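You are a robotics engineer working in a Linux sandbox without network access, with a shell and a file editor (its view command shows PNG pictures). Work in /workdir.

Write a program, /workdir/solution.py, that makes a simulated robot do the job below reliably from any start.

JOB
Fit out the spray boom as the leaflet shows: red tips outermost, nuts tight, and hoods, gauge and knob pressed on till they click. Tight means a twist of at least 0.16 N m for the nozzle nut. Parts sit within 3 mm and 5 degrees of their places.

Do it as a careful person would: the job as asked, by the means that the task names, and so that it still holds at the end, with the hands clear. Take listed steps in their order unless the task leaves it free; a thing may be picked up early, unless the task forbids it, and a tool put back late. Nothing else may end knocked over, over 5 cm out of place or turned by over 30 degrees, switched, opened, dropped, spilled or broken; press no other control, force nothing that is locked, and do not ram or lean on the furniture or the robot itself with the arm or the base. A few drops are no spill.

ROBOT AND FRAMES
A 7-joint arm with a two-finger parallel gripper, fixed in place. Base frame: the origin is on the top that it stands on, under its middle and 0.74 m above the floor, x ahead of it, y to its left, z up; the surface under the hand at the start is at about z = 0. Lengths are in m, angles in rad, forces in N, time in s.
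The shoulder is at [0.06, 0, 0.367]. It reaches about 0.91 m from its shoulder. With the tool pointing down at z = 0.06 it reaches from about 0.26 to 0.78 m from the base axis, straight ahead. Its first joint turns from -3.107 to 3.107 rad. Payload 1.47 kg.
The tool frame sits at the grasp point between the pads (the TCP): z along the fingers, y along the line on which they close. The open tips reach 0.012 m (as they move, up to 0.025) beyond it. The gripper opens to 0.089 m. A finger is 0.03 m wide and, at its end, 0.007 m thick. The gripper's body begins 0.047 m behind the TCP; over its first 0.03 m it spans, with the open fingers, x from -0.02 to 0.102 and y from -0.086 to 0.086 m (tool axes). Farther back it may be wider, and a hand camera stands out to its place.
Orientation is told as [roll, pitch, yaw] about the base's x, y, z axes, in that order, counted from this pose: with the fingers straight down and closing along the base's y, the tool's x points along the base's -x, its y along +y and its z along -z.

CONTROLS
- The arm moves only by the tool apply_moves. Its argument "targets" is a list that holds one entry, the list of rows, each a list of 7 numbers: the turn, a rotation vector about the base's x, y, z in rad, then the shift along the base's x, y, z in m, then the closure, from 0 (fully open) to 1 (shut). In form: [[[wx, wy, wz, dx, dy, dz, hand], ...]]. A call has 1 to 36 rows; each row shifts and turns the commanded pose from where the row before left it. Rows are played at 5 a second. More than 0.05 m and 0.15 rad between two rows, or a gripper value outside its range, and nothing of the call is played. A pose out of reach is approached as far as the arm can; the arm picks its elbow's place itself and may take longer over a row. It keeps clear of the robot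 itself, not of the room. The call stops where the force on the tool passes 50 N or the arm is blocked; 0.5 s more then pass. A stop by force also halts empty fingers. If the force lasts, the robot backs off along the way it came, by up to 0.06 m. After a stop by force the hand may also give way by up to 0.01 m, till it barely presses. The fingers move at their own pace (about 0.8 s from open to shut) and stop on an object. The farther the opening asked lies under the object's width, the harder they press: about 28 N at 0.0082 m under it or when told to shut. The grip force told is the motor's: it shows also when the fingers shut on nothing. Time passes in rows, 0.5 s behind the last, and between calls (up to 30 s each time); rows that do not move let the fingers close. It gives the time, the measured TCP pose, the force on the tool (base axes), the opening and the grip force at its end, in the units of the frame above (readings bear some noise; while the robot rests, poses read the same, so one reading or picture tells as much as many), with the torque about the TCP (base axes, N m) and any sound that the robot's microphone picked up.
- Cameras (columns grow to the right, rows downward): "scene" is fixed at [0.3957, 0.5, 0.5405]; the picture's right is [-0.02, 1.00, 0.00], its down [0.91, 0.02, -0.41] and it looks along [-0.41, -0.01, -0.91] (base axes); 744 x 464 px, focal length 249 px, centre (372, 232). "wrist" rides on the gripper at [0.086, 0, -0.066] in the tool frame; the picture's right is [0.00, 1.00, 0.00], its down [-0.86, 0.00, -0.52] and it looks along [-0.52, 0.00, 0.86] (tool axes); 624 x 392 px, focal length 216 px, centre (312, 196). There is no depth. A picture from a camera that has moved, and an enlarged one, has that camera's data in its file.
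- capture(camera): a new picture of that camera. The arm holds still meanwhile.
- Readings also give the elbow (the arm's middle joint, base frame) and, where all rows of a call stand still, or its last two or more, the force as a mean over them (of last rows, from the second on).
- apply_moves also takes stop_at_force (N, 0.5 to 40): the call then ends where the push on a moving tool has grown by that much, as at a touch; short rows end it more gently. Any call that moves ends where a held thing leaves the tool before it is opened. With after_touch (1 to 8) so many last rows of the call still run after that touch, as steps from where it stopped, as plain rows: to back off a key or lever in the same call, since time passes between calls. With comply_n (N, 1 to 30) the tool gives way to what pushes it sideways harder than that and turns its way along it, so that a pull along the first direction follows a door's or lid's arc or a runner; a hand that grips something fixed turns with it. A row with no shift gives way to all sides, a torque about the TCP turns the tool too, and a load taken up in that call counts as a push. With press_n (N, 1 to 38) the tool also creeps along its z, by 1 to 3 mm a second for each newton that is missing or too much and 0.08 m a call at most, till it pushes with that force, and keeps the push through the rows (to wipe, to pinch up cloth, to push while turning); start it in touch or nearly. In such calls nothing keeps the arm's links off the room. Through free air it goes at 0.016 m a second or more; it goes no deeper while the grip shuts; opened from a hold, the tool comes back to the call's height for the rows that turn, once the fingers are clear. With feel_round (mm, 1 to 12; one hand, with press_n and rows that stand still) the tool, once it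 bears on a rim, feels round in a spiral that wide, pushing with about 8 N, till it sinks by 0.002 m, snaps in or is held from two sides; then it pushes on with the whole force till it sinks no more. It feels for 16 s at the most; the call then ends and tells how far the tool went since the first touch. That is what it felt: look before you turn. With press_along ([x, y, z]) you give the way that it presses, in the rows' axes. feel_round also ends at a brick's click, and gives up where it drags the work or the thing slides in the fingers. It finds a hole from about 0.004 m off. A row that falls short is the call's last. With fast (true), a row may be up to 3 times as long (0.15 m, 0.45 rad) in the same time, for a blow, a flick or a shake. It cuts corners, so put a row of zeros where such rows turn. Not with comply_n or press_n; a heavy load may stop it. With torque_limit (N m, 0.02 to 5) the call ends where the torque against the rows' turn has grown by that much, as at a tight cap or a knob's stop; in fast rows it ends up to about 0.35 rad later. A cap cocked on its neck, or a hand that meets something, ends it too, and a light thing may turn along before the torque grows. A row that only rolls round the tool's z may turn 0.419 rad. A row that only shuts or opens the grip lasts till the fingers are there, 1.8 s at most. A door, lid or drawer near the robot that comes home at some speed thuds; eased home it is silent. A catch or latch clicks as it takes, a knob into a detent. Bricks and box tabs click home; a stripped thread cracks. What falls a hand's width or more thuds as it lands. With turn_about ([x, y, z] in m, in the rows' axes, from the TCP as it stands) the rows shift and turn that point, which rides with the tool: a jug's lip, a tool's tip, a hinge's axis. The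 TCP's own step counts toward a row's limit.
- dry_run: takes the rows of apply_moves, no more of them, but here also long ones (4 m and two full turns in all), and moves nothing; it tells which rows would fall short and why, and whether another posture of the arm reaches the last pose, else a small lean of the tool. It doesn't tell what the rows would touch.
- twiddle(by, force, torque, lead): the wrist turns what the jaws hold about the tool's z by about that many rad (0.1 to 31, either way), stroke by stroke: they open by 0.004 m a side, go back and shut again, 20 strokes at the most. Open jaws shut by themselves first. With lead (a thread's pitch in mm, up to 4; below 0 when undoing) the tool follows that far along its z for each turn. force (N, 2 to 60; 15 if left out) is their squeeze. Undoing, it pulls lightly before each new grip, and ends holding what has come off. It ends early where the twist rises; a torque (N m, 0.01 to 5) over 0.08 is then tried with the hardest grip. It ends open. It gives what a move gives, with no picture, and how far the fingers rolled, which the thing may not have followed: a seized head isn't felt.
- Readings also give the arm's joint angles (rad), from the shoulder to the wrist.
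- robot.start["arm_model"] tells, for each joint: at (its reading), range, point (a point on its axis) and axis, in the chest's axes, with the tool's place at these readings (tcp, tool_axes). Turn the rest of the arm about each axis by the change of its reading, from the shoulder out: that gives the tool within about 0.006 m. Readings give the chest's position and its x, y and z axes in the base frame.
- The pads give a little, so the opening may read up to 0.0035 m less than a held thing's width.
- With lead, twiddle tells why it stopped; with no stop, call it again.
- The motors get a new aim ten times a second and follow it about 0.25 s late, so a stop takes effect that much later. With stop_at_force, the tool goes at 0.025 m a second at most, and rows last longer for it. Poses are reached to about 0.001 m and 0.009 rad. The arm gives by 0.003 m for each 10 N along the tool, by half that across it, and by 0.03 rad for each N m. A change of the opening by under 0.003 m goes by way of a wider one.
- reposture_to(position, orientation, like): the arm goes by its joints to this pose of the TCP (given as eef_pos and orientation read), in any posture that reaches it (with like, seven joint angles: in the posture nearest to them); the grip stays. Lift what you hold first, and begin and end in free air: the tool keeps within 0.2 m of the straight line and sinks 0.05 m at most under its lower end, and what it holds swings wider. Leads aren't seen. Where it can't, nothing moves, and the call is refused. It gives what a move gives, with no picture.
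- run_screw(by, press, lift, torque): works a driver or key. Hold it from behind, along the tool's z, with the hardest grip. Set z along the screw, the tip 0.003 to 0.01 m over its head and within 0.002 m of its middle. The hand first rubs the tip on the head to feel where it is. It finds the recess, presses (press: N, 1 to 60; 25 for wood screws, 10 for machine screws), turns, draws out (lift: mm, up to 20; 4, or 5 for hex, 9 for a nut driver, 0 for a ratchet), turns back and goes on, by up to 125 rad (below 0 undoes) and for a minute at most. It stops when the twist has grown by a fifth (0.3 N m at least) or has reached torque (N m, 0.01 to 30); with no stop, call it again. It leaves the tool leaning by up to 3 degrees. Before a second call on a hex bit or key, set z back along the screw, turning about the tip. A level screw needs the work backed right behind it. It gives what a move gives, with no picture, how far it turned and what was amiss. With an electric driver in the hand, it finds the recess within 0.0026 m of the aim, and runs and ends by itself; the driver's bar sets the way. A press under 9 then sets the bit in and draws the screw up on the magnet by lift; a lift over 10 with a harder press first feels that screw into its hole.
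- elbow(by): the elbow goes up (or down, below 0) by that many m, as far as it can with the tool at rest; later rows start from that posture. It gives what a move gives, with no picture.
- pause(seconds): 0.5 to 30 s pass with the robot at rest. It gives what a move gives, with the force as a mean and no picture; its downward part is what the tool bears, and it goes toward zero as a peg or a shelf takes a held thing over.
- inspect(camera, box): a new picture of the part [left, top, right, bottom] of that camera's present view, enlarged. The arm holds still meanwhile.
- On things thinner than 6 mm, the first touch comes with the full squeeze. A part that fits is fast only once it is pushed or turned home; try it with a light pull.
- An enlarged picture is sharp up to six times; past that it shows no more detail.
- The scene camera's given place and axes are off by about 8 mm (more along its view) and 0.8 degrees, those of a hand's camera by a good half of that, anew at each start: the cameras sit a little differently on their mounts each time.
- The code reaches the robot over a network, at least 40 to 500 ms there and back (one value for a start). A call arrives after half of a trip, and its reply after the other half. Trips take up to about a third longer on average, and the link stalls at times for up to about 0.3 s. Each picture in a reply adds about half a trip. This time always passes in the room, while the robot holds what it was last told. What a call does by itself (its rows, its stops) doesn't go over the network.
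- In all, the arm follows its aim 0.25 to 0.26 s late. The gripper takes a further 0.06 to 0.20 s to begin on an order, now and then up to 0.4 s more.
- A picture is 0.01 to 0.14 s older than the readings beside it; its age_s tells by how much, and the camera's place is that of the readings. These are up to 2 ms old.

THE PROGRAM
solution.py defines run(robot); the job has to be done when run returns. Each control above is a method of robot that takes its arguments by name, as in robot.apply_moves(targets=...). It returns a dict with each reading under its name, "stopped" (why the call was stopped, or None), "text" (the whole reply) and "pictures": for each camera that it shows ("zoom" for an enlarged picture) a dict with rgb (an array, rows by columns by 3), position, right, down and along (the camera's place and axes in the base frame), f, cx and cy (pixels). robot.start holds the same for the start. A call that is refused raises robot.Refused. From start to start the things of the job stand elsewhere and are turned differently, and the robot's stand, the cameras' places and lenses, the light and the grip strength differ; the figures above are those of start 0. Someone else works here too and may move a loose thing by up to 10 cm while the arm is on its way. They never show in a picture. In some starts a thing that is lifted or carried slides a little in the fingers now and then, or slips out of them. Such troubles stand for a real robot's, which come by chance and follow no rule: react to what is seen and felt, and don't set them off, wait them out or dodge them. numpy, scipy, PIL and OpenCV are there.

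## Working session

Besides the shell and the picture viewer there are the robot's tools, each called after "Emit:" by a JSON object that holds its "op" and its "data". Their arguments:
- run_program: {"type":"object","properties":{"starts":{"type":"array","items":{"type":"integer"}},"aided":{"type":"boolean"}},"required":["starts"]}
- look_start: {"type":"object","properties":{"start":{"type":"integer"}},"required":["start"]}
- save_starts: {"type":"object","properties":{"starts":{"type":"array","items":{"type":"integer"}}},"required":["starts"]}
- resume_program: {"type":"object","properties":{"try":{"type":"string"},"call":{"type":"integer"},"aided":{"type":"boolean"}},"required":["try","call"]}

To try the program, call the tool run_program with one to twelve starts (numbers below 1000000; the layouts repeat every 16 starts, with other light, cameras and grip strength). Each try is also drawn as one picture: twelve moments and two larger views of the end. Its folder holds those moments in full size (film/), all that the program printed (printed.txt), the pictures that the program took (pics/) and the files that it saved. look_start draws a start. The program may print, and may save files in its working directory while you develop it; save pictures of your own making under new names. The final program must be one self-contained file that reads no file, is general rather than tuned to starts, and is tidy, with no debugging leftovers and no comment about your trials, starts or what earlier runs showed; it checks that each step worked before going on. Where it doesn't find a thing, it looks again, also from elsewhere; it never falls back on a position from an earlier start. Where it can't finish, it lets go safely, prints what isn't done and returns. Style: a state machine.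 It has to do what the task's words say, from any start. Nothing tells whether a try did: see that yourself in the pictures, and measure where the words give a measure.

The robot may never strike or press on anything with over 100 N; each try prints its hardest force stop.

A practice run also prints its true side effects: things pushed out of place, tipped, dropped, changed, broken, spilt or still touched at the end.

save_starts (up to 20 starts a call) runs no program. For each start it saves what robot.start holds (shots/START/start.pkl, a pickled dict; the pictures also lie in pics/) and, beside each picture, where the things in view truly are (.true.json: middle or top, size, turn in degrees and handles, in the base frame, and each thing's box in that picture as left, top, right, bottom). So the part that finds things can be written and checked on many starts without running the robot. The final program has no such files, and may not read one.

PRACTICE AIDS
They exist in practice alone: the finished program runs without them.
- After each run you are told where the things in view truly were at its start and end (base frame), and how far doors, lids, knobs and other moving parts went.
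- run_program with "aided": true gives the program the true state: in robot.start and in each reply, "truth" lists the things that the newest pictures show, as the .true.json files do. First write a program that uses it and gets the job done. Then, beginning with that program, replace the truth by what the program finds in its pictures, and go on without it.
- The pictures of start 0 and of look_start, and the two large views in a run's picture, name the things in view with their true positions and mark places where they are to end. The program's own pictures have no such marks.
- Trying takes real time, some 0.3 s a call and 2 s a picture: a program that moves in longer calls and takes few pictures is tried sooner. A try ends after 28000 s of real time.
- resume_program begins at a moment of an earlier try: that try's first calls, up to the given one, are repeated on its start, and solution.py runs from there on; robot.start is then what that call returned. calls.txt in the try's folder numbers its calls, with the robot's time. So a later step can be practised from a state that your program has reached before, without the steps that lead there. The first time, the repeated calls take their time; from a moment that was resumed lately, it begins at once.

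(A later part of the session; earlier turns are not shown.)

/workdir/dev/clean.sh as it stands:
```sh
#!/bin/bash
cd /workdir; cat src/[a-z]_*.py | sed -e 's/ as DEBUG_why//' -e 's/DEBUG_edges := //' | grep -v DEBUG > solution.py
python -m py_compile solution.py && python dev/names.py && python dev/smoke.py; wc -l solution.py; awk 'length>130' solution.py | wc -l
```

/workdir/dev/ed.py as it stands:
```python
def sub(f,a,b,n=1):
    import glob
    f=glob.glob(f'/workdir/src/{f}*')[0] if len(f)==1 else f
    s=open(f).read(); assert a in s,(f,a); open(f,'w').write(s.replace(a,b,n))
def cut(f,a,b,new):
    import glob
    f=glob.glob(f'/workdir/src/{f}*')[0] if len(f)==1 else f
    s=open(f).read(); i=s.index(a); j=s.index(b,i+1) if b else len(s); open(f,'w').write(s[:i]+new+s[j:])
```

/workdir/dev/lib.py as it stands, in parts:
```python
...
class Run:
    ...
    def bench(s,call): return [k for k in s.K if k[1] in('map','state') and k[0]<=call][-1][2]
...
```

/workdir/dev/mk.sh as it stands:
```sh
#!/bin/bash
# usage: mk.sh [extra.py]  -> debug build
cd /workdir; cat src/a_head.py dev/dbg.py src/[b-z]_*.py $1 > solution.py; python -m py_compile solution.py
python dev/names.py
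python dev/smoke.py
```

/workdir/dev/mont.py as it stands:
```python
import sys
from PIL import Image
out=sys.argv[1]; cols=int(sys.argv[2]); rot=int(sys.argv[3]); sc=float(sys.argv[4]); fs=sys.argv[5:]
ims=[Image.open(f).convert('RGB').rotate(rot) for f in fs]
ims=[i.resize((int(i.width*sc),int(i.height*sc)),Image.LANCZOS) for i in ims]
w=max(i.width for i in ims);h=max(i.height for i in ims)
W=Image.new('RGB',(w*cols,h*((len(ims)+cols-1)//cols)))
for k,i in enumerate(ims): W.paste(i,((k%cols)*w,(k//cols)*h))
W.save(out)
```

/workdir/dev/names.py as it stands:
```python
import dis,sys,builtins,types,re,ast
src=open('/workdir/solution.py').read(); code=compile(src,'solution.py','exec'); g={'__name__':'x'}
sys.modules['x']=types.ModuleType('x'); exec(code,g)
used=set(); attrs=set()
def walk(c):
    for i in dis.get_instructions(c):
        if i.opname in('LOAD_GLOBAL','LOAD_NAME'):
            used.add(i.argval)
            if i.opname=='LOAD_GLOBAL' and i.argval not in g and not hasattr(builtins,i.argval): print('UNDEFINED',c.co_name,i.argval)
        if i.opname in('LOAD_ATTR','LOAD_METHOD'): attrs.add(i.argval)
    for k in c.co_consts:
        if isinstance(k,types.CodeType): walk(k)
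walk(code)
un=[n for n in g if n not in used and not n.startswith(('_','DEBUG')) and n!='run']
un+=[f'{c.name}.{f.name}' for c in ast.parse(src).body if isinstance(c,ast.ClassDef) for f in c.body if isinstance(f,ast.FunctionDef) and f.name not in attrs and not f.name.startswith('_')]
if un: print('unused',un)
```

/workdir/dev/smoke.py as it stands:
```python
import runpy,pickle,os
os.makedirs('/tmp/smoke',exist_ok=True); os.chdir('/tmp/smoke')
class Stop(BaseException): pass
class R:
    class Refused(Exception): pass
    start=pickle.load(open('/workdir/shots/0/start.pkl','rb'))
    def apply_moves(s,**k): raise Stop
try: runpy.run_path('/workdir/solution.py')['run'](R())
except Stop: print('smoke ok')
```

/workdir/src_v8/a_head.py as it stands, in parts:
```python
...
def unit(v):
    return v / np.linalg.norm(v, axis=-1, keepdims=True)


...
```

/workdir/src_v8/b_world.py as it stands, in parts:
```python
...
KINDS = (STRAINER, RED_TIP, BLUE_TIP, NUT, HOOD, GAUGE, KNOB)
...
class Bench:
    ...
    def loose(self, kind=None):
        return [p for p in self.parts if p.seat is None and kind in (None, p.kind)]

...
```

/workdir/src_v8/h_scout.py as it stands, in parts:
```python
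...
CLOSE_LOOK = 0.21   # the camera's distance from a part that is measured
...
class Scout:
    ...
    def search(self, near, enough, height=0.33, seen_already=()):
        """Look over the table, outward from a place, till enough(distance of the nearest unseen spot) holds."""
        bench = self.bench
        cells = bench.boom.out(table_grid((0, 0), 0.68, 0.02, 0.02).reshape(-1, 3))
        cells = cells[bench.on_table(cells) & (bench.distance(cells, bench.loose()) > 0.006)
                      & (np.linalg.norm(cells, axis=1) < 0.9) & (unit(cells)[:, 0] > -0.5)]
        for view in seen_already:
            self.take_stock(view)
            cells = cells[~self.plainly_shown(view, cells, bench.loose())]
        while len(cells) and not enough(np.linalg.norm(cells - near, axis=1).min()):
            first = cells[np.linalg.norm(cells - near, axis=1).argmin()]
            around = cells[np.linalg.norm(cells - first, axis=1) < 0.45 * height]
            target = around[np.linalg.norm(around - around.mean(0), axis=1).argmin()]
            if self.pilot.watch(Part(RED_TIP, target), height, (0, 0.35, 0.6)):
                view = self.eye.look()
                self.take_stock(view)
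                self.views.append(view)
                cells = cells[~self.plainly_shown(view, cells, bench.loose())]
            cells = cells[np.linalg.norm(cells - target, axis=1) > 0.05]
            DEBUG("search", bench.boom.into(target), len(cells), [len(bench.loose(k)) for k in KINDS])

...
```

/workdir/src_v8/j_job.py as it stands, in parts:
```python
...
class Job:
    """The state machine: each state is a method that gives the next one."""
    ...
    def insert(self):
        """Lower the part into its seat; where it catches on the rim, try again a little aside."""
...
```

```bash
cd /workdir; cat src/d_eye.py src/e_find.py src/f_fit.py
```

```text
# ---------------------------------------------------------------- pictures

def camera_of(picture):
    axes = np.stack([picture["right"], picture["down"], picture["along"]], 1)
    return Pose(np.array(picture["position"], float), Rot.from_matrix(axes).as_matrix())


class View:
    """A picture with its camera; the mount's error (shift and turn, in the camera's axes) is allowed for."""

    def __init__(self, picture, told, mount_error=np.zeros(6), tool=None, gap=OPEN_GAP):
        self.told, self.tool, self.gap = told, tool, gap
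        DEBUG_VIEW(self, picture)
        self.rgb = np.asarray(picture["rgb"])
        self.f = picture["f"]
        self.centre = np.array([picture["cx"], picture["cy"]]) - 0.5
        self.size = np.array(self.rgb.shape[1::-1])
        self.correct(mount_error)

    def correct(self, mount_error):
        self.camera = Pose(self.told.out(mount_error[:3]), self.told.R @ Rot.from_rotvec(mount_error[3:]).as_matrix())

    def pixels(self, points):
        seen = self.camera.into(points)
        return seen[..., :2] / np.maximum(seen[..., 2:], 0.002) * self.f + self.centre

    def shows(self, points, border=2):
        pixels = self.pixels(points)
        return ((pixels >= border) & (pixels <= self.size - 1 - border)).all(-1)

    def rays(self, pixels):
        flat = (np.asarray(pixels) - self.centre) / self.f
        return unit(np.concatenate([flat, np.ones_like(flat[..., :1])], -1)) @ self.camera.R.T

    def at_height(self, pixels, height):
        rays = self.rays(pixels)
        return self.camera.p + rays * (height - self.camera.p[2]) / np.minimum(rays[..., 2:], -0.01)

    def behind_hand(self, points, margin):
        hand = np.concatenate([finger_boxes(self.gap), HAND_BODY[:1]])
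        return boxes_hide(self.tool.into(self.camera.p), self.tool.into(points), hand, margin)

    def logs(self, blur):
        return np.log(cv2.GaussianBlur(self.rgb.astype(np.float32), (0, 0), blur) + 10)

    def sample(self, image, points, outside=0.0):
        """The image's values at a two-dimensional array of points."""
        return cv2.remap(image, self.pixels(points).astype(np.float32), None, cv2.INTER_LINEAR, borderValue=outside)


class Eye:
    """The hand camera."""

    def __init__(self, robot, arm):
        self.robot, self.arm = robot, arm
        self.whole = robot.start["pictures"]["wrist"]
        told = camera_of(self.whole)
        self.mount = Pose(arm.pose.into(told.p), arm.pose.R.T @ told.R)
        self.mount_error = np.zeros(6)

    def tool_for(self, camera):
        axes = camera.R @ self.mount.R.T
        return Pose(camera.p - axes @ self.mount.p, axes)

    def view_of(self, picture):
        """The camera's pose is taken from the tool's, so that what is seen agrees with where the fingers go."""
        tool = self.arm.pose
        return View(picture, Pose(tool.out(self.mount.p), tool.R @ self.mount.R), self.mount_error, tool, self.arm.gap)

    def look(self):
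        return self.view_of(self.robot.capture(camera="wrist")["pictures"]["wrist"])

    def look_at(self, point, radius):
        """An enlarged picture of what lies within the radius of a point."""
        seen = self.mount.into(self.arm.pose.into(point))
        half = np.array([self.whole["cx"], self.whole["cy"]])
        depth = max(seen[2], 0.03)
        share = np.clip(self.whole["f"] * radius * np.linalg.norm(seen) / depth ** 2 / half[1], 1 / 6, 1)
        if share > 0.8:
            return self.look()
        middle = np.clip(half + self.whole["f"] * seen[:2] / depth, share * half, (2 - share) * half)
        box = np.round([*(middle - share * half), *(middle + share * half)]).astype(int).tolist()
        return self.view_of(self.robot.inspect(camera="wrist", box=box)["pictures"]["zoom"])


def table_grid(middle, half, pitch, height):
    ticks = np.arange(-round(half / pitch), round(half / pitch) + 1) * pitch
    x, y = np.meshgrid(middle[0] + ticks, middle[1] + ticks, indexing="ij")
    return np.stack([x, y, np.full_like(x, height)], -1)


def find_cradle(view, middle, half, yaws, pitch):
    """Match the wooden cradle and rack to a picture. Gives the boom's frame and how clear the match is."""
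    logs = view.logs(0.8)
    wood = np.clip(logs[..., 0] - logs[..., 1], 0, 0.6)
    grid = table_grid(middle, half + 0.3, pitch, 0.015)
    plan = view.sample(wood, grid, outside=float(np.median(wood)))
    patch = table_grid((0, 0), 0.31, pitch, 0.0119)

    def mean(image, where):
        return cv2.filter2D(image, -1, (where / where.sum()).reshape(patch.shape[:2]).astype(np.float32))

    best, frame = -np.inf, None
    for yaw in yaws:
        points = Pose.on_table(0, 0, yaw).into(patch.reshape(-1, 3))
        plank, pipe = box_distance(points, PLANKS), box_distance(points, PIPE)
        on, off = (plank < 0.001) & (pipe > 0.012), (plank > 0.004) & (plank < 0.04)
        spread = sum(mean(plan ** 2, where) - mean(plan, where) ** 2 for where in (on, off))
        match = (mean(plan, on) - mean(plan, off)) / np.sqrt(spread + 0.01)
        if match.max() > best:
            best, frame = match.max(), Pose.on_table(*grid.reshape(-1, 3)[match.argmax(), :2], yaw)
    return frame, best


def find_hole(view, expected, bore, search, pitch=0.0003):
    """The middle of a dark round hole in a level surface near the expected point, or None."""
    grid = table_grid(expected, bore / 2 + search, pitch, expected[2])
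    if not view.shows(grid[::len(grid) - 1, ::len(grid) - 1]).all():
        return None
    red = view.sample(view.rgb[..., 0].astype(np.float32), grid)
    around = np.percentile(red, 70)
    dark = np.clip((0.75 * around - red) / (0.45 * around + 1), 0, 1)
    count, labels, stats, _ = cv2.connectedComponentsWithStats((dark > 0).astype(np.uint8))
    for n in range(1, count):
        left, top, width, height = stats[n, :4]
        weight = dark * (labels == n)
        diameter = 2 * pitch * np.sqrt(weight.sum() / np.pi)
        whole = min(left, top) > 0 and max(left + width, top + height) < len(grid)
        if whole and abs(np.log(width / height)) < 0.22 and -0.0028 < diameter - bore < 0.0012:
            return np.tensordot(weight, grid, 2) / weight.sum()
    return None


def calibrate(views, boom, mount_error):
    """Fit the camera's mount and the rack's place to the rack's holes as several views show them.

    Gives the mount's error, the boom's frame and how many of the views agree with them.
    """
    x = np.r_[mount_error, boom.p[:2], np.arctan2(boom.R[1, 0], boom.R[0, 0])]
    for search, softness in ((0.012, 0.5), (0.005, 0.12)):
        sightings = []
        for view in views:
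            view.correct(x[:6])
            holes = enumerate(zip(Pose.on_table(*x[6:]).out(RACK_HOLES), RACK_BORES))
            found = {n: find_hole(view, hole, bore, search) for n, (hole, bore) in holes
                     if unit(view.camera.p - hole)[2] > 0.55}
            found = {n: view.pixels(hole) for n, hole in found.items() if hole is not None}
            if found:
                sightings.append((view, list(found), np.array(list(found.values()))))

        def misses(x):
            holes = Pose.on_table(*x[6:]).out(RACK_HOLES)
            for view, _, _ in sightings:
                view.correct(x[:6])
            return [(view.pixels(holes[numbers]) - pixels).ravel() for view, numbers, pixels in sightings]

        x = least_squares(lambda x: np.concatenate(misses(x) + [12 * x[:6]]), x,
                          loss="cauchy" if softness < 0.2 else "soft_l1", f_scale=softness, x_scale=MM).x
    agreeing = sum(len(miss) >= 6 and np.median(abs(miss)) < 0.25 for miss in misses(x))
    DEBUG("calibrate", (x * 1000).round(2), [(len(m) // 2, round(float(np.median(abs(m))), 2)) for m in misses(x)])
    for view in views:
        view.correct(x[:6])
    return x[:6], Pose.on_table(*x[6:]), agreeing


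# ---------------------------------------------------------------- finding things by their colour

SHOWING = {"white": [STRAINER, GAUGE], "red": [RED_TIP, KNOB], "blue": [BLUE_TIP], "yellow": [NUT], "green": [HOOD],
           "black": [GAUGE]}


def table_colour(views, bench):
    """The table's colour, as logarithms; it serves as the white balance."""
    cells = bench.boom.out(table_grid((-0.1, 0.2), 0.3, 0.015, 0))
    return np.median(np.concatenate([view.sample(view.logs(2), cells)[view.shows(cells)] for view in views]), 0)


def colour_mask(view, colour, table):
    """Which pixels have one of the parts' colours."""
    logs = view.logs(0.7) - table.astype(np.float32)
    redder, yellower = logs[..., 0] - logs[..., 1], logs[..., 1] - logs[..., 2]
    return {"red": (redder - 0.5 * np.maximum(yellower, 0) > 0.33) & (logs[..., 0] > -1.3),
            "blue": (redder + yellower < -0.65) & (yellower < -0.3),
            "green": (0.5 * yellower - redder > 0.2) & (redder < -0.1) & (yellower > -0.08),
            "yellow": yellower - 2 * abs(redder - 0.07) > 0.25,
            "white": (redder + yellower < -0.1) & (logs[..., 2] > 0.05),
            "black": (redder + yellower < -0.05) & (redder > -0.15) & (logs[..., 0] < -0.55)}[colour]


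def bright_spots(view):
    blue = view.rgb[..., 2]
    around = cv2.medianBlur(np.maximum(blue, int(0.85 * np.percentile(blue, 60))), 91)
    return view.logs(0.7)[..., 2] - np.log(around + 10.0) > 0.17


def find_leaflet(views, bench):
    """The leaflet's frame, from the white sheet's lower edge and the lower part of its sides."""
    along, up = np.linspace(-0.2, 0.2, 21), np.linspace(0.01, 0.13, 10)
    edge = np.array([(0, y, 0) for y in along] + [(0, side * 0.21, z) for z in up for side in (-1, 1)])
    inward = np.array([(0, 0, 1)] * len(along) + [(0, -side, 0) for _ in up for side in (-1, 1)])
    lean = turn([0, 1, 0], LEAFLET_LEAN)
    whites = [view.logs(1) @ np.float32([-1, 0, 2]) for view in views]
    best = np.array([0.2, 0.0, 0.0])
    for steps, counts, width in (([0.007, 0.012, 0.04], [12, 22, 8], 0.012), ([0.002, 0.003, 0.01], [5, 5, 5], 0.004)):
        ticks = [middle + step * np.arange(-count, count + 1) for middle, step, count in zip(best, steps, counts)]
        guesses = np.stack(np.meshgrid(*ticks), -1).reshape(-1, 3)
        axes = Rot.from_rotvec(guesses[:, 2:] * UP).as_matrix() @ lean
        inside, outside = (bench.boom.out((edge + side * inward) @ axes.transpose(0, 2, 1) + guesses[:, None] * [1, 1, 0])
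                           for side in (width, -width))
        steps_seen, seen = 0, 0.5
        for view, white in zip(views, whites):
            shown = view.shows(inside) & view.shows(outside)
            steps_seen += shown * np.clip((view.sample(white, inside) - view.sample(white, outside)) / 0.2, -1, 1)
            seen += shown
        scores = (steps_seen / seen).mean(1)
        best = guesses[scores.argmax()]
    DEBUG("leaflet", best, scores.max())
    return Pose(bench.boom.out([*best[:2], 0]), bench.boom.R @ turn(UP, best[2])) if scores.max() > 0.3 else None


def paint(view, part, coats):
    """A picture of a part's tones, the farther coats first."""
    rise = (view.camera.p - part.at(0)) @ part.axis
    picture = np.zeros(view.rgb.shape[:2], np.float32)
    for rings, tone in sorted(coats, key=lambda coat: -abs(coat[0][:, 0].mean() - rise)):
        pixels = view.pixels(ring_points(part.at(0), part.axis, rings, 32).reshape(-1, 3)).clip(-2000, 2000)
        cv2.fillConvexPoly(picture, cv2.convexHull((16 * pixels).astype(np.int32)), tone, shift=4)
    return picture


def silhouette(view, part):
    """The pixels that a part covers."""
    return paint(view, part, [(rings, 1) for rings in part.kind.rings.reshape(-1, 2, 2)]) > 0


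def find_parts(view, bench, table):
    """The loose parts that a picture shows from above, roughly placed."""
    def on_open_table(mask):
        points = view.at_height(np.argwhere(mask)[:, ::-1], 0.002)
        hidden = view.behind_hand(points, 2 * MM) | bench.hides(view.camera.p, points, bench.loose(), 5 * MM, wood=False)
        mask[mask] = bench.on_table(points) & ~hidden
        return mask

    def stands_out(blob):
        around = on_open_table(cv2.dilate(blob, np.ones((15, 15))) > cv2.dilate(blob, np.ones((7, 7))))
        blue = view.rgb[..., 2]
        return around.any() and np.percentile(blue[blob > 0], 80) > 1.15 * np.percentile(blue[around], 93)

    found = []
    for colour, kinds in SHOWING.items():
        mask = colour_mask(view, colour, table) & (colour != "white" or bright_spots(view))
        mask = on_open_table(mask).astype(np.uint8)
        mask = cv2.morphologyEx(mask, cv2.MORPH_CLOSE, np.ones((3, 3)))
        for contour in cv2.findContours(mask, cv2.RETR_EXTERNAL, cv2.CHAIN_APPROX_SIMPLE)[0]:
            if cv2.contourArea(contour) > 6:
                blob = cv2.drawContours(np.zeros_like(mask), [contour], 0, 1, cv2.FILLED)
                if colour != "white" or stands_out(blob):
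                    found += parts_in_blob(view, np.argwhere(blob)[:, ::-1], kinds)
    return [part for part in found if not any(is_spot_on(part, other, view.camera.p) for other in found)]


def is_spot_on(part, other, eye):
    """Whether a seeming part is only a glint on another, or a patch within a larger one."""
    offset = other.middle - part.middle
    glint = part.kind is STRAINER and np.linalg.norm(offset) < other.kind.span + 2 * MM
    within = np.linalg.norm(np.cross(offset, unit(part.middle - eye))) < 0.8 * other.kind.radius
    return other.kind is not STRAINER and (glint or (within and part.kind.span < other.kind.span))


def parts_in_blob(view, pixels, kinds):
    """Tell from a patch of colour how many parts it is, and whether the small or the large kind."""
    ray = view.at_height(pixels.mean(0), 0.02) - view.camera.p
    area = len(pixels) * (ray @ view.camera.R[:, 2]) ** 3 / np.linalg.norm(ray) / view.f ** 2
    kind = kinds[-1] if area > 480 * MM ** 2 else kinds[0]
    height = kind.height * (0.95 if kind.colour == "white" else 0.55)

    def part_at(pixels):
        return Part(kind, view.at_height(pixels.mean(0), height) + (kind.height / 2 - height) * UP)

    share = len(pixels) / max(silhouette(view, part_at(pixels)).sum(), 1)
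    cut_off = pixels.min() == 0 or (pixels == view.size - 1).any()
    if unit(ray)[2] > -0.62 or cut_off or not (0.1 if kind is STRAINER else 0.25) < share < 3.5:
        return []
    longest = np.linalg.eigh(np.cov(pixels.T))[1][:, 1]
    return [part_at(piece) for piece in np.array_split(pixels[np.argsort(pixels @ longest)], max(1, int(share + 0.35)))]


# ---------------------------------------------------------------- measuring a part by its edges

# What a part has more of than its background, as weights on the logarithms of red, green and blue.
TINTS = {"red": (1.3, -1.3, 0), "blue": (-1, 0, 1), "green": (-1.5, 1.5, 0), "yellow": (0, 1.2, -1.2), "white": (0, 0.3, 1.5)}


def outline(part, eye):
    """Points on those edges of a part that face the eye, and the edges' directions there."""
    kind, foot, axis = part.kind, part.at(0), part.axis
    rise = (eye - foot) @ axis
    aside = eye - foot - rise * axis + 1e-9
    first = unit(aside)
    second = np.cross(axis, first)
    step = kind.span / 12
    points, directions = [], []
    for height, radius in kind.rims:
        angles = np.linspace(0, 2 * np.pi, max(24, int(2 * np.pi * radius / step)), endpoint=False)[:, None]
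        points.append(foot + height * axis + radius * (np.cos(angles) * first + np.sin(angles) * second))
        directions.append(np.cos(angles) * second - np.sin(angles) * first)
    for z0, r0, z1, r1 in kind.sections:
        slope = (r1 - r0) / (z1 - z0)
        cosine = (r0 + slope * (rise - z0)) / np.linalg.norm(aside)
        for side in (-1, 1) if abs(cosine) < 0.9 else ():
            radial = cosine * first + side * np.sqrt(1 - cosine ** 2) * second
            heights = np.arange(0.8 * step, z1 - z0 - step / 2, step)[:, None]
            points.append(foot + z0 * axis + r0 * radial + heights * (axis + slope * radial))
            directions.append(np.tile(unit(axis + slope * radial), (len(heights), 1)))
    points, directions = np.vstack(points), np.vstack(directions)
    sunk = (part.distance(points) < -0.05 * MM) * (kind.height - (points - foot) @ axis)
    surface = points + np.outer(sunk * (sunk < MM), axis)
    sight = surface[:, None] + unit(eye - points)[:, None] * np.geomspace(0.6 * MM, 2 * kind.span, 18)[:, None]
    clear = part.distance(sight.reshape(-1, 3)).reshape(len(points), -1).min(1) > -0.03 * MM
    return points[clear], directions[clear]


class Edges:
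    """The edges in a close picture of a part: those of any kind, and those where its colour begins."""

    def __init__(self, view, bench, part):
        self.view, self.bench, self.without = view, bench, [part]
        image = np.log(cv2.GaussianBlur(view.rgb.astype(np.float32), (0, 0), 1.1) + 25)
        self.tint = np.float32(TINTS[part.kind.colour])
        self.slopes = x, y = [cv2.Sobel(image, cv2.CV_32F, n, 1 - n, scale=1 / 8) for n in (1, 0)]
        grain = np.stack([(x * x - y * y).sum(2), 2 * (x * y).sum(2)], 2) / ((x * x + y * y).sum(2) + 0.03 ** 2)[..., None]
        tint = np.stack([x @ self.tint, y @ self.tint], 2)
        size = np.linalg.norm(tint, axis=2, keepdims=True)
        grain = np.dstack([grain, tint * size / (size ** 2 + 0.03 ** 2)])
        self.grain = cv2.GaussianBlur(grain, (0, 0), 3) - 0.7 * cv2.GaussianBlur(grain, (0, 0), 9)

    def outline(self, part):
        """The outline's points, the normals in space and in the picture, and how the tone changes along these."""
        view = self.view
        points, directions = outline(part, view.camera.p)
        normals = unit(np.cross(directions, points - view.camera.p) + 1e-12)
        sides = points + np.array([-1, 1])[:, None, None] * 2 * part.kind.roughness * normals
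        pixels, tones = view.pixels(sides), view.sample(paint(view, part, part.kind.coats), sides)
        flat, change = unit(pixels[1] - pixels[0] + 1e-9), np.sign(np.round(tones[1] - tones[0]))
        white_on_white = (tones.min(0) > 0.5) & (part.kind.colour == "white")
        return [values[~white_on_white] for values in (points, normals, flat, change)]

    def sweep(self, part, shifts):
        """How well the part's outline lies on edges, for each of many shifts."""
        points, _, flat, change = self.outline(part)
        moves = self.view.pixels(part.middle + shifts) - self.view.pixels(part.middle)
        _, distinct, same_as = np.unique(np.round(moves / 3) @ [1, 1000], return_index=True, return_inverse=True)
        places = self.view.pixels(points).astype(np.float32) + moves[distinct].astype(np.float32)[:, None]
        grain = cv2.remap(self.grain, places, None, cv2.INTER_NEAREST).reshape(len(distinct), -1)
        x, y = flat.T
        pattern = np.stack([x * x - y * y, 2 * x * y, 2 * change * x, 2 * change * y], 1)
        return (grain @ pattern.astype(np.float32).ravel())[same_as] / len(points)

    def match(self, part, reach):
        """For each point of the outline: its normal, the way to the nearest edge, that edge's worth, and whether it shows."""
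        view = self.view
        points, normals, flat, change = self.outline(part)
        lifted = points + 4 * MM * unit(view.camera.p - points)
        shown = view.shows(points) & ~view.behind_hand(points, 0) & ~self.bench.hides(view.camera.p, lifted, self.without)
        offsets = np.linspace(-2.5 * reach, 2.5 * reach, 41)
        x, y = (view.sample(slope, points[:, None] + offsets[:, None] * normals[:, None]) for slope in self.slopes)
        nx, ny = flat.T[:, :, None, None]
        over, along = x * nx + y * ny, x * ny - y * nx
        steepness = np.linalg.norm(over, axis=2) + 1e-9
        right_way = np.clip(3 * change[:, None] * (over @ self.tint) / steepness, 0, 1) + (change[:, None] == 0)
        strength = right_way * np.maximum(steepness - 1.5 * np.linalg.norm(along, axis=2), 0)
        peak = (strength[:, 1:-1] >= strength[:, :-2]) & (strength[:, 1:-1] > strength[:, 2:])
        worth = (strength ** 2 / (strength ** 2 + 0.022 ** 2) * np.exp(-0.5 * (offsets / reach) ** 2))[:, 1:-1] * peak
        return points, normals, offsets[1 + worth.argmax(1)], worth.max(1) * shown, shown


def refine(edges, guess, freedom, doubt=1.5):
    """Move a guessed part onto the edges of the pictures. Gives the part and its score, from 0 to 1.

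    The rows of freedom are the shifts and turns (m, rad) by which the guess may well be wrong;
    the greater the doubt, the less the edges count against the guess.
    """
    part, amounts = guess, np.zeros(len(freedom))
    for reach in guess.kind.roughness + guess.kind.span * np.array([0.08, 0.06, 0.04, 0.02, 0.01, 0, 0, 0]):
        points, normals, offsets, worth, shown = map(np.concatenate, zip(*(e.match(part, reach) for e in edges)))
        slopes = np.hstack([normals, np.cross(points - part.middle, normals)]) @ freedom.T
        weighted = slopes.T * worth ** 2 / (doubt * reach) ** 2
        amounts += np.linalg.solve(weighted @ slopes + np.eye(len(freedom)), weighted @ offsets - amounts)
        shift, spin = (amounts @ freedom).reshape(2, 3)
        part = Part(guess.kind, guess.middle + shift, Rot.from_rotvec(spin).apply(guess.axis))
    return part, worth.mean() / max(shown.mean(), 0.5)


def freedom(sideways, upward, tilt):
    return np.diag([sideways * MM, sideways * MM, upward * MM, tilt, tilt, 0.15])


def measure(edges, guesses, leeway, spread, lifts=(0,), keep=3):
    """Slide each guess sideways by up to the spread and up by the lifts, refine the most likely ones, and give the best."""
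    ranked = []
    for guess, layers in product(guesses, np.array_split(lifts, 1 + int(np.ptp(lifts) / 0.011))):
        guess = guess.shifted(layers.mean() * UP)
        shifts = np.vstack([table_grid((0, 0), spread, guess.kind.span / 15, z).reshape(-1, 3) for z in layers - layers.mean()])
        scores = sum(e.sweep(guess, shifts) for e in edges)
        ranked.append((scores.max(), guess.shifted(shifts[scores.argmax()])))
    ranked.sort(key=lambda entry: -entry[0])
    return max((refine(edges, guess, leeway) for _, guess in ranked[:keep]), key=lambda fit: fit[1])


def fit_in_hand(edges, held):
    """Measure a held part, which can slide and turn only in the plane of the pads. Small slides are the likelier."""
    axes = edges.view.tool.R
    leeway = np.diag([1.2 * MM, 0.5 * MM, 1.2 * MM, 0.01, 0.04, 0.01]) @ np.kron(np.eye(2), axes.T)
    over_picture = unit(np.cross(axes[:, 1], held.middle - edges.view.camera.p))
    fits = [refine([edges], held.shifted(slide * MM * over_picture), leeway, doubt=5) for slide in (0, -2, 2, -4, 4)]
    return max(fits, key=lambda fit: fit[1] - 15 * np.linalg.norm(fit[0].at(0) - held.at(0)))


def resting_guesses(kind, place, tilts):
    """The ways in which a part of this kind may lie on the table at a place."""
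    for tilt in tilts:
        middle = np.array([*place[:2], kind.resting_height(tilt)])
        for bearing in np.linspace(0, 2 * np.pi, max(1, round(26 * np.sin(tilt))), endpoint=False):
            yield Part(kind, middle, np.cos(tilt) * UP + np.sin(tilt) * level(bearing))
```

Emit:
{"op": "look_start", "data": {"start": 0}}

```text
t: 0.0
eef_pos: [0.0311, 0.4586, 0.2979]
orientation: [0.0, 0.0, 0.0]
force: [-0.2, -0.3, -0.1]
wrist_torque: [0.01, 0.04, -0.01]
finger_gap: 0.0888
gripper_force: 0.0
joint angles: [1.531, -0.002, 0.105, 2.131, 0.0, 1.012, -1.508]
elbow: [0.0548, 0.0541, 0.6628]
chest position: [0.0, 0.0, 0.3669]
chest axes: [[1.0, 0.0, 0.0], [0.0, 1.0, 0.0], [0.0, 0.0, 1.0]]
pictures: runs/037_start0/pics/000_scene.png, runs/037_start0/pics/000_wrist.png
```

View /workdir/runs/037_start0/pics/000_scene.png

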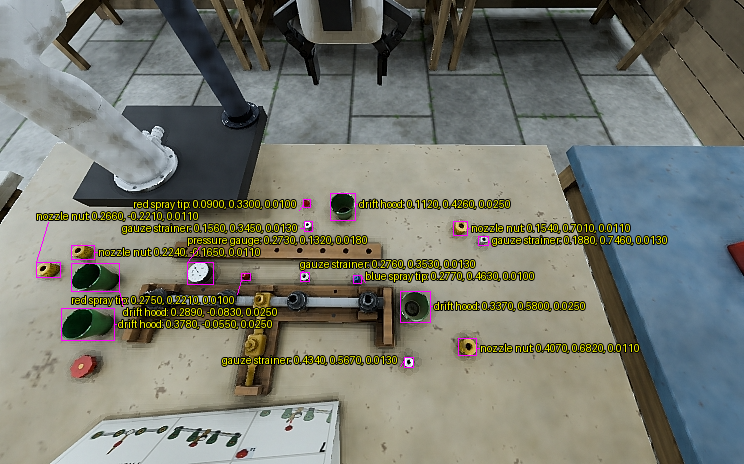

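```bash
cd /workdir; ls v | head -40; ls runs | head -12; ls runs/001*/pics runs/002*/pics | head -50
```

```text
a.png
b.png
c.png
sc0.png
sc1.png
004_start0
005_start0
006_start0
007_start0
007_start6
008_start0
009_start0
010_start4
010_start9
011_start16
011_start17
011_start18ls: cannot access 'runs/001*/pics': No such file or directory
ls: cannot access 'runs/002*/pics': No such file or directory
```

```bash
cd /workdir; ls runs/004_start0/pics runs/005_start0/pics runs/006_start0/pics pics | grep -v json | tr '\n' ' '; python dev/mont.py v/a.png 6 0 0.33 $(ls runs/004_start0/pics/*.png pics/*.png 2>/dev/null| head -36)
```

```text
pics:  runs/004_start0/pics: 000_scene.png 000_wrist.png 002_wrist.png 003_zoom.png 004_zoom.png 005_zoom.png 006_zoom.png 009_wrist.png 011_wrist.png  runs/005_start0/pics: 000_scene.png 000_wrist.png 002_wrist.png 003_zoom.png 004_zoom.png 005_zoom.png 006_zoom.png 010_wrist.png 011_zoom.png 012_zoom.png 013_zoom.png 014_zoom.png 015_zoom.png 019_wrist.png 020_zoom.png 021_zoom.png 022_zoom.png 023_zoom.png 024_zoom.png 025_zoom.png 026_zoom.png  runs/006_start0/pics: 000_scene.png 000_wrist.png 003_wrist.png 007_wrist.png 010_wrist.png 014_wrist.png 017_wrist.png 021_wrist.png 024_wrist.png 028_wrist.png 032_wrist.png 036_wrist.png 039_wrist.png 077_zoom.png 080_zoom.png 084_zoom.png 088_zoom.png 
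```

View /workdir/v/a.png

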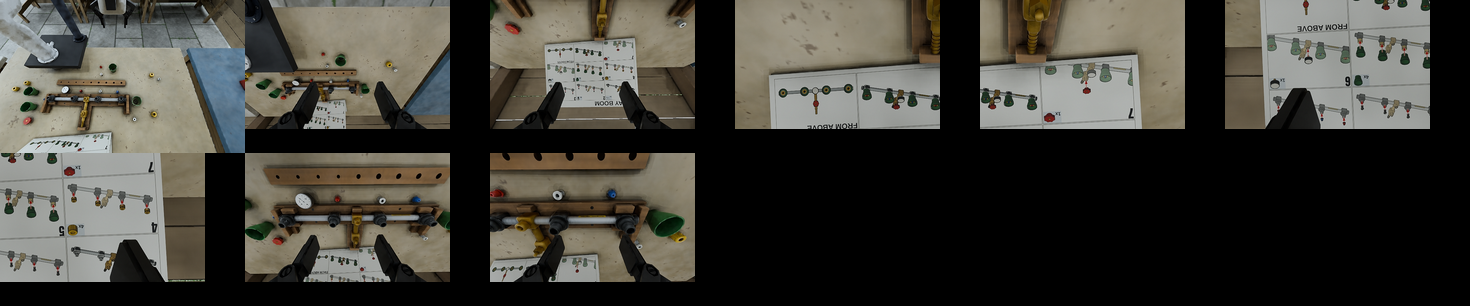

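```bash
cd /workdir; python dev/mont.py v/a.png 2 180 1.2 runs/004_start0/pics/00[3456]_zoom.png runs/005_start0/pics/00[34]_zoom.png
```

```text
(no output)
```

View /workdir/v/a.png

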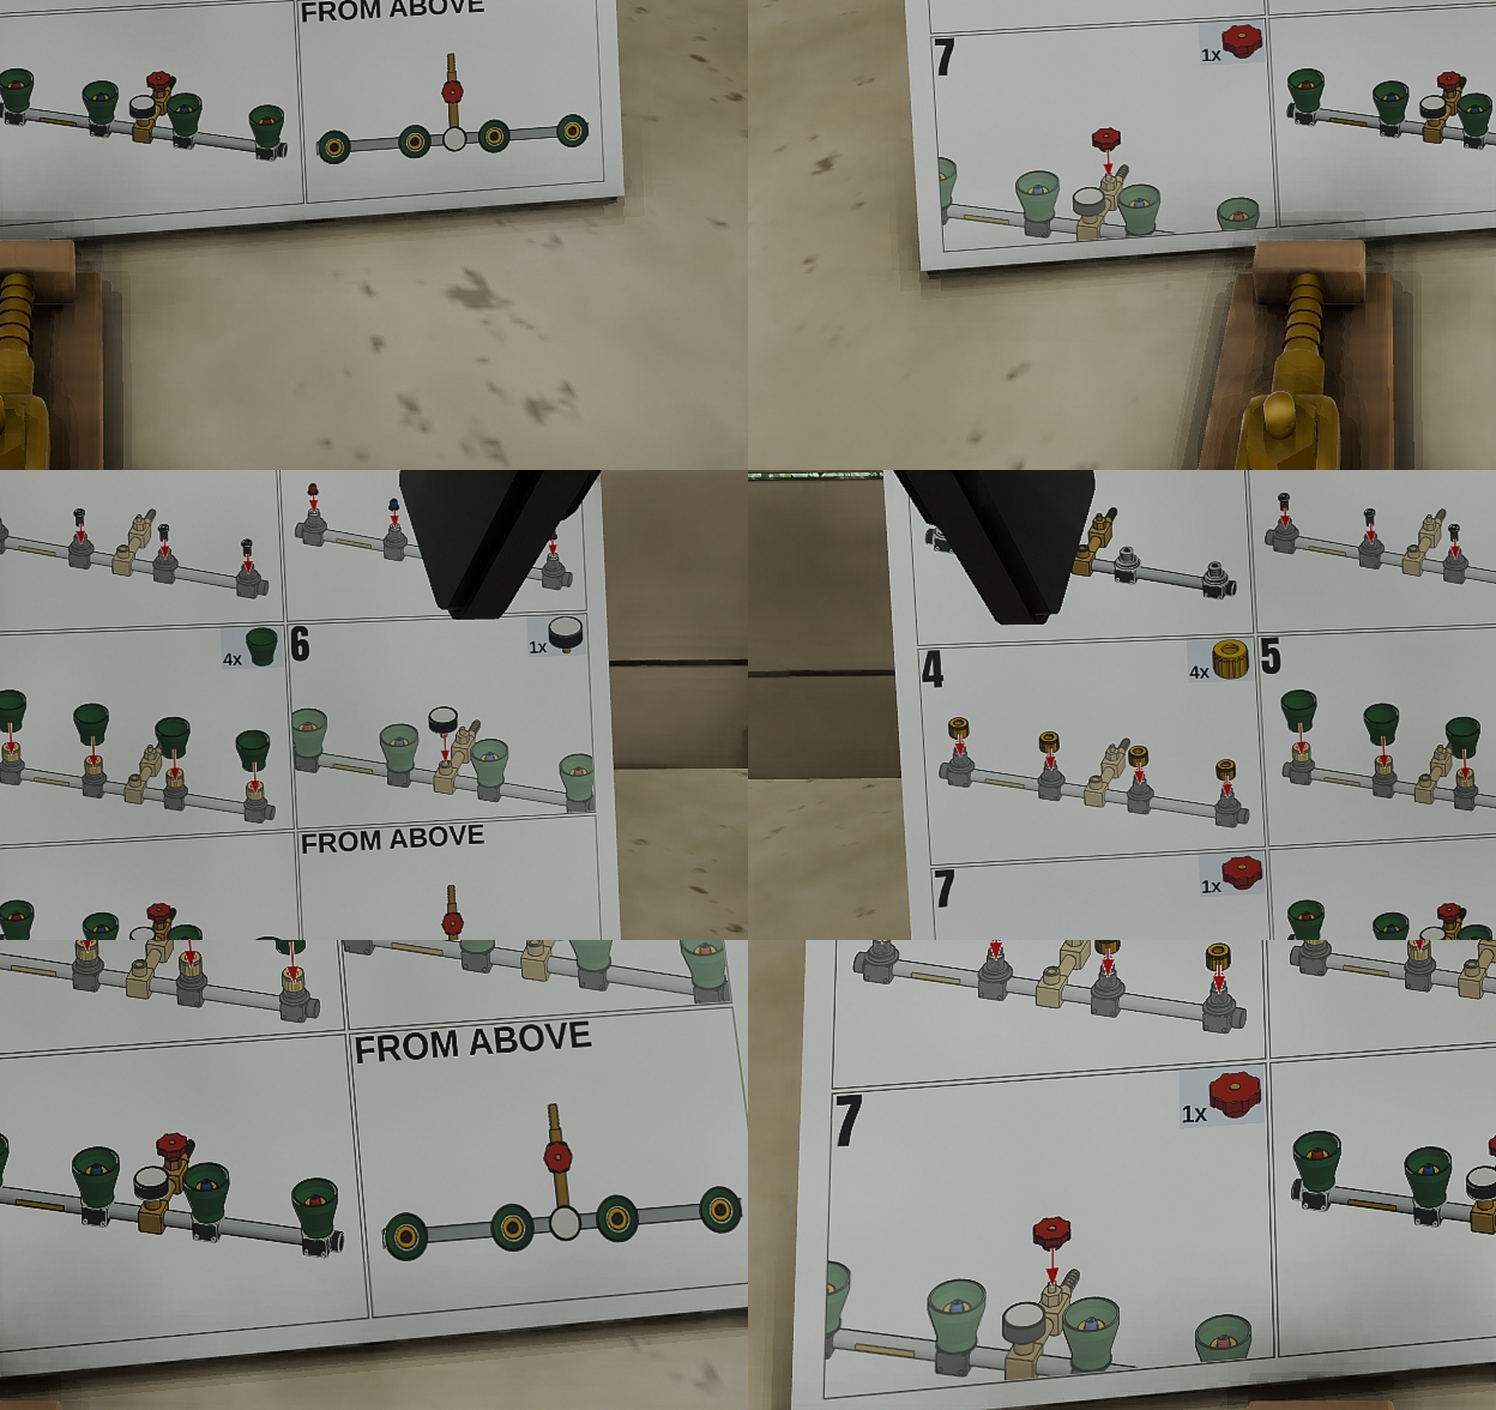

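```bash
cd /workdir; export OMP_NUM_THREADS=1 OPENBLAS_NUM_THREADS=1; python - <<'E'
import sys; sys.path.insert(0,'dev')
from ed import *
sub('h','(unit(cells)[:, 0] > -0.5)]','(unit(cells)[:, 0] > -0.9)]')
E
cat > dev/x_search.py <<'E'


def _choose(self):
    self.scout.search(np.array([-0.3, -0.2, 0]), lambda covered: covered > 0.3, 0.28)
    print([(p.kind.name, p.middle.round(3).tolist()) for p in self.bench.loose() if p.middle[0] < 0.05], [len(self.bench.loose(k)) for k in KINDS])
    self.scout.search(np.array([-0.3, -0.2, 0]), lambda covered: covered > 0.25, CLOSE_LOOK)
    print([len(self.bench.loose(k)) for k in KINDS])
    return self.finish
Job.choose = _choose
E
dev/mk.sh dev/x_search.py
```

```text
smoke ok
```

Emit:
{"op": "run_program", "data": {"starts": [4,1], "aided": true}}

```text
start 4: the program ran to its end; ended at 144 s after 107 calls; force stops 0; side effects: none; picture: runs/038_start4/film.png
truly, at the start (base frame, m): gauze strainer middle [0.556, -0.285, 0.013], turned -29.0 degrees; red spray tip middle [0.069, -0.491, 0.01], turned -62.0 degrees; gauze strainer middle [0.629, -0.307, 0.013], turned 144.0 degrees; gauze strainer middle [0.346, -0.231, 0.013], turned 65.0 degrees; blue spray tip middle [-0.226, -0.336, 0.01], turned -129.0 degrees; gauze strainer middle [0.385, -0.162, 0.018], turned -138.0 degrees; red spray tip middle [0.274, -0.12, 0.007], turned -2.0 degrees; nozzle nut middle [0.77, -0.181, 0.011], turned 40.0 degrees; drift hood middle [0.456, 0.022, 0.025], turned -140.0 degrees; nozzle nut middle [0.625, -0.362, 0.011], turned -87.0 degrees; drift hood middle [0.667, -0.163, 0.025], turned -37.0 degrees; nozzle nut middle [0.095, -0.222, 0.011], turned 52.0 degrees; drift hood middle [-0.005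, -0.195, 0.025], turned -81.0 degrees; nozzle nut middle [-0.192, -0.409, 0.011], turned 83.0 degrees; drift hood middle [-0.07, -0.308, 0.025], turned -75.0 degrees; pressure gauge middle [0.385, -0.086, 0.018], turned -117.0 degrees
truly, at the end (base frame, m): red spray tip middle [0.069, -0.491, 0.01], turned -62.0 degrees; blue spray tip middle [0.181, -0.21, 0.01], turned 29.0 degrees; gauze strainer middle [0.346, -0.231, 0.013], turned 65.0 degrees; blue spray tip middle [-0.226, -0.336, 0.01], turned -129.0 degrees; gauze strainer middle [0.385, -0.162, 0.018], turned -138.0 degrees; nozzle nut middle [0.77, -0.181, 0.011], turned 40.0 degrees; drift hood middle [0.456, 0.022, 0.025], turned -140.0 degrees; nozzle nut middle [0.625, -0.362, 0.011], turned -87.0 degrees; drift hood middle [0.667, -0.163, 0.025], turned -37.0 degrees; nozzle nut middle [0.095, -0.222, 0.011], turned 52.0 degrees; drift hood middle [-0.005, -0.195, 0.025], turned -81.0 degrees; nozzle nut middle [-0.192, -0.409, 0.011], turned 83.0 degrees; drift hood middle [-0.07, -0.308, 0.025], turned -75.0 degrees; pressure gauge middle [0.385, -0.086, 0.018], turned -117.0 degrees; tap knob middle [0.077, -0.356, 0.01], turned 175.0 degrees; boom pipe middle [0.28, -0.343, 0.041], turned -180.0 degrees
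[('hood', [-0.001, -0.185, 0.025]), ('blue tip', [-0.229, -0.335, 0.01]), ('nut', [-0.192, -0.409, 0.011]), ('hood', [-0.073, -0.312, 0.025])] [4, 2, 2, 4, 4, 1, 1]
[4, 2, 2, 4, 4, 1, 1]
Not done: strainer on nozzle 1, strainer on nozzle 2, strainer on nozzle 3, strainer on nozzle 4, red tip on nozzle 1, red tip on nozzle 4, blue tip on nozzle 2, blue tip on nozzle 3, nut on nozzle 1, nut on nozzle 2, nut on nozzle 3, nut on nozzle 4, hood on nozzle 1, hood on nozzle 2, hood on nozzle 3, hood on nozzle 4, gauge on tee, knob on tap

start 1: the program ran to its end; ended at 173 s after 119 calls; force stops 0; side effects: none; picture: runs/038_start1/film.png
truly, at the start (base frame, m): gauze strainer middle [0.672, 0.08, 0.013], turned 143.0 degrees; red spray tip middle [0.308, -0.02, 0.01], turned 10.0 degrees; gauze strainer middle [0.622, 0.185, 0.013], turned -83.0 degrees; gauze strainer middle [0.508, 0.177, 0.013], turned -84.0 degrees; blue spray tip middle [0.336, 0.008, 0.01], turned -106.0 degrees; gauze strainer middle [0.365, 0.065, 0.013], turned 165.0 degrees; nozzle nut middle [0.688, 0.308, 0.011], turned -96.0 degrees; drift hood middle [0.522, 0.299, 0.025], turned 173.0 degrees; nozzle nut middle [0.312, 0.274, 0.011], turned -91.0 degrees; drift hood middle [0.742, 0.137, 0.025], turned 56.0 degrees; nozzle nut middle [0.041, -0.335, 0.011], turned 40.0 degrees; drift hood middle [0.057, -0.233, 0.025], turned -110.0 degrees; nozzle nut middle [0.211, -0.315, 0.011], turned 63.0 degrees; drift hood middle [-0.065, -0.349, 0.025], turned -14.0 degrees; pressure gauge middle [0.143, -0.294, 0.018], turned -52.0 degrees; tap knob middle [0.192, 0.053, 0.01], turned 106.0 degrees
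truly, at the end (base frame, m): gauze strainer middle [0.365, 0.065, 0.013], turned 165.0 degrees; nozzle nut middle [0.688, 0.308, 0.011], turned -96.0 degrees; drift hood middle [0.522, 0.299, 0.025], turned 173.0 degrees; nozzle nut middle [0.312, 0.274, 0.011], turned -91.0 degrees; drift hood middle [0.742, 0.137, 0.025], turned 56.0 degrees; nozzle nut middle [0.041, -0.335, 0.011], turned 40.0 degrees; drift hood middle [0.057, -0.233, 0.025], turned -110.0 degrees; nozzle nut middle [0.211, -0.315, 0.011], turned 63.0 degrees; drift hood middle [-0.065, -0.349, 0.025], turned -14.0 degrees; pressure gauge middle [0.143, -0.294, 0.018], turned -52.0 degrees; tap knob middle [0.192, 0.053, 0.01], turned 106.0 degrees
[('nut', [0.041, -0.334, 0.011]), ('hood', [-0.068, -0.355, 0.025])] [4, 2, 2, 4, 4, 1, 1]
[4, 2, 2, 4, 4, 1, 1]
Not done: strainer on nozzle 1, strainer on nozzle 2, strainer on nozzle 3, strainer on nozzle 4, red tip on nozzle 1, red tip on nozzle 4, blue tip on nozzle 2, blue tip on nozzle 3, nut on nozzle 1, nut on nozzle 2, nut on nozzle 3, nut on nozzle 4, hood on nozzle 1, hood on nozzle 2, hood on nozzle 3, hood on nozzle 4, gauge on tee, knob on tap
```

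```bash
cd /workdir; export OMP_NUM_THREADS=1 OPENBLAS_NUM_THREADS=1; rm -rf src_v8; cp -r src src_v8; dev/clean.sh; cp solution.py dev/clean_v8.py; grep -c -i "debug\|open(\|pickle\|truth" solution.py
```

```text
smoke ok
1954 solution.py
0
0
```

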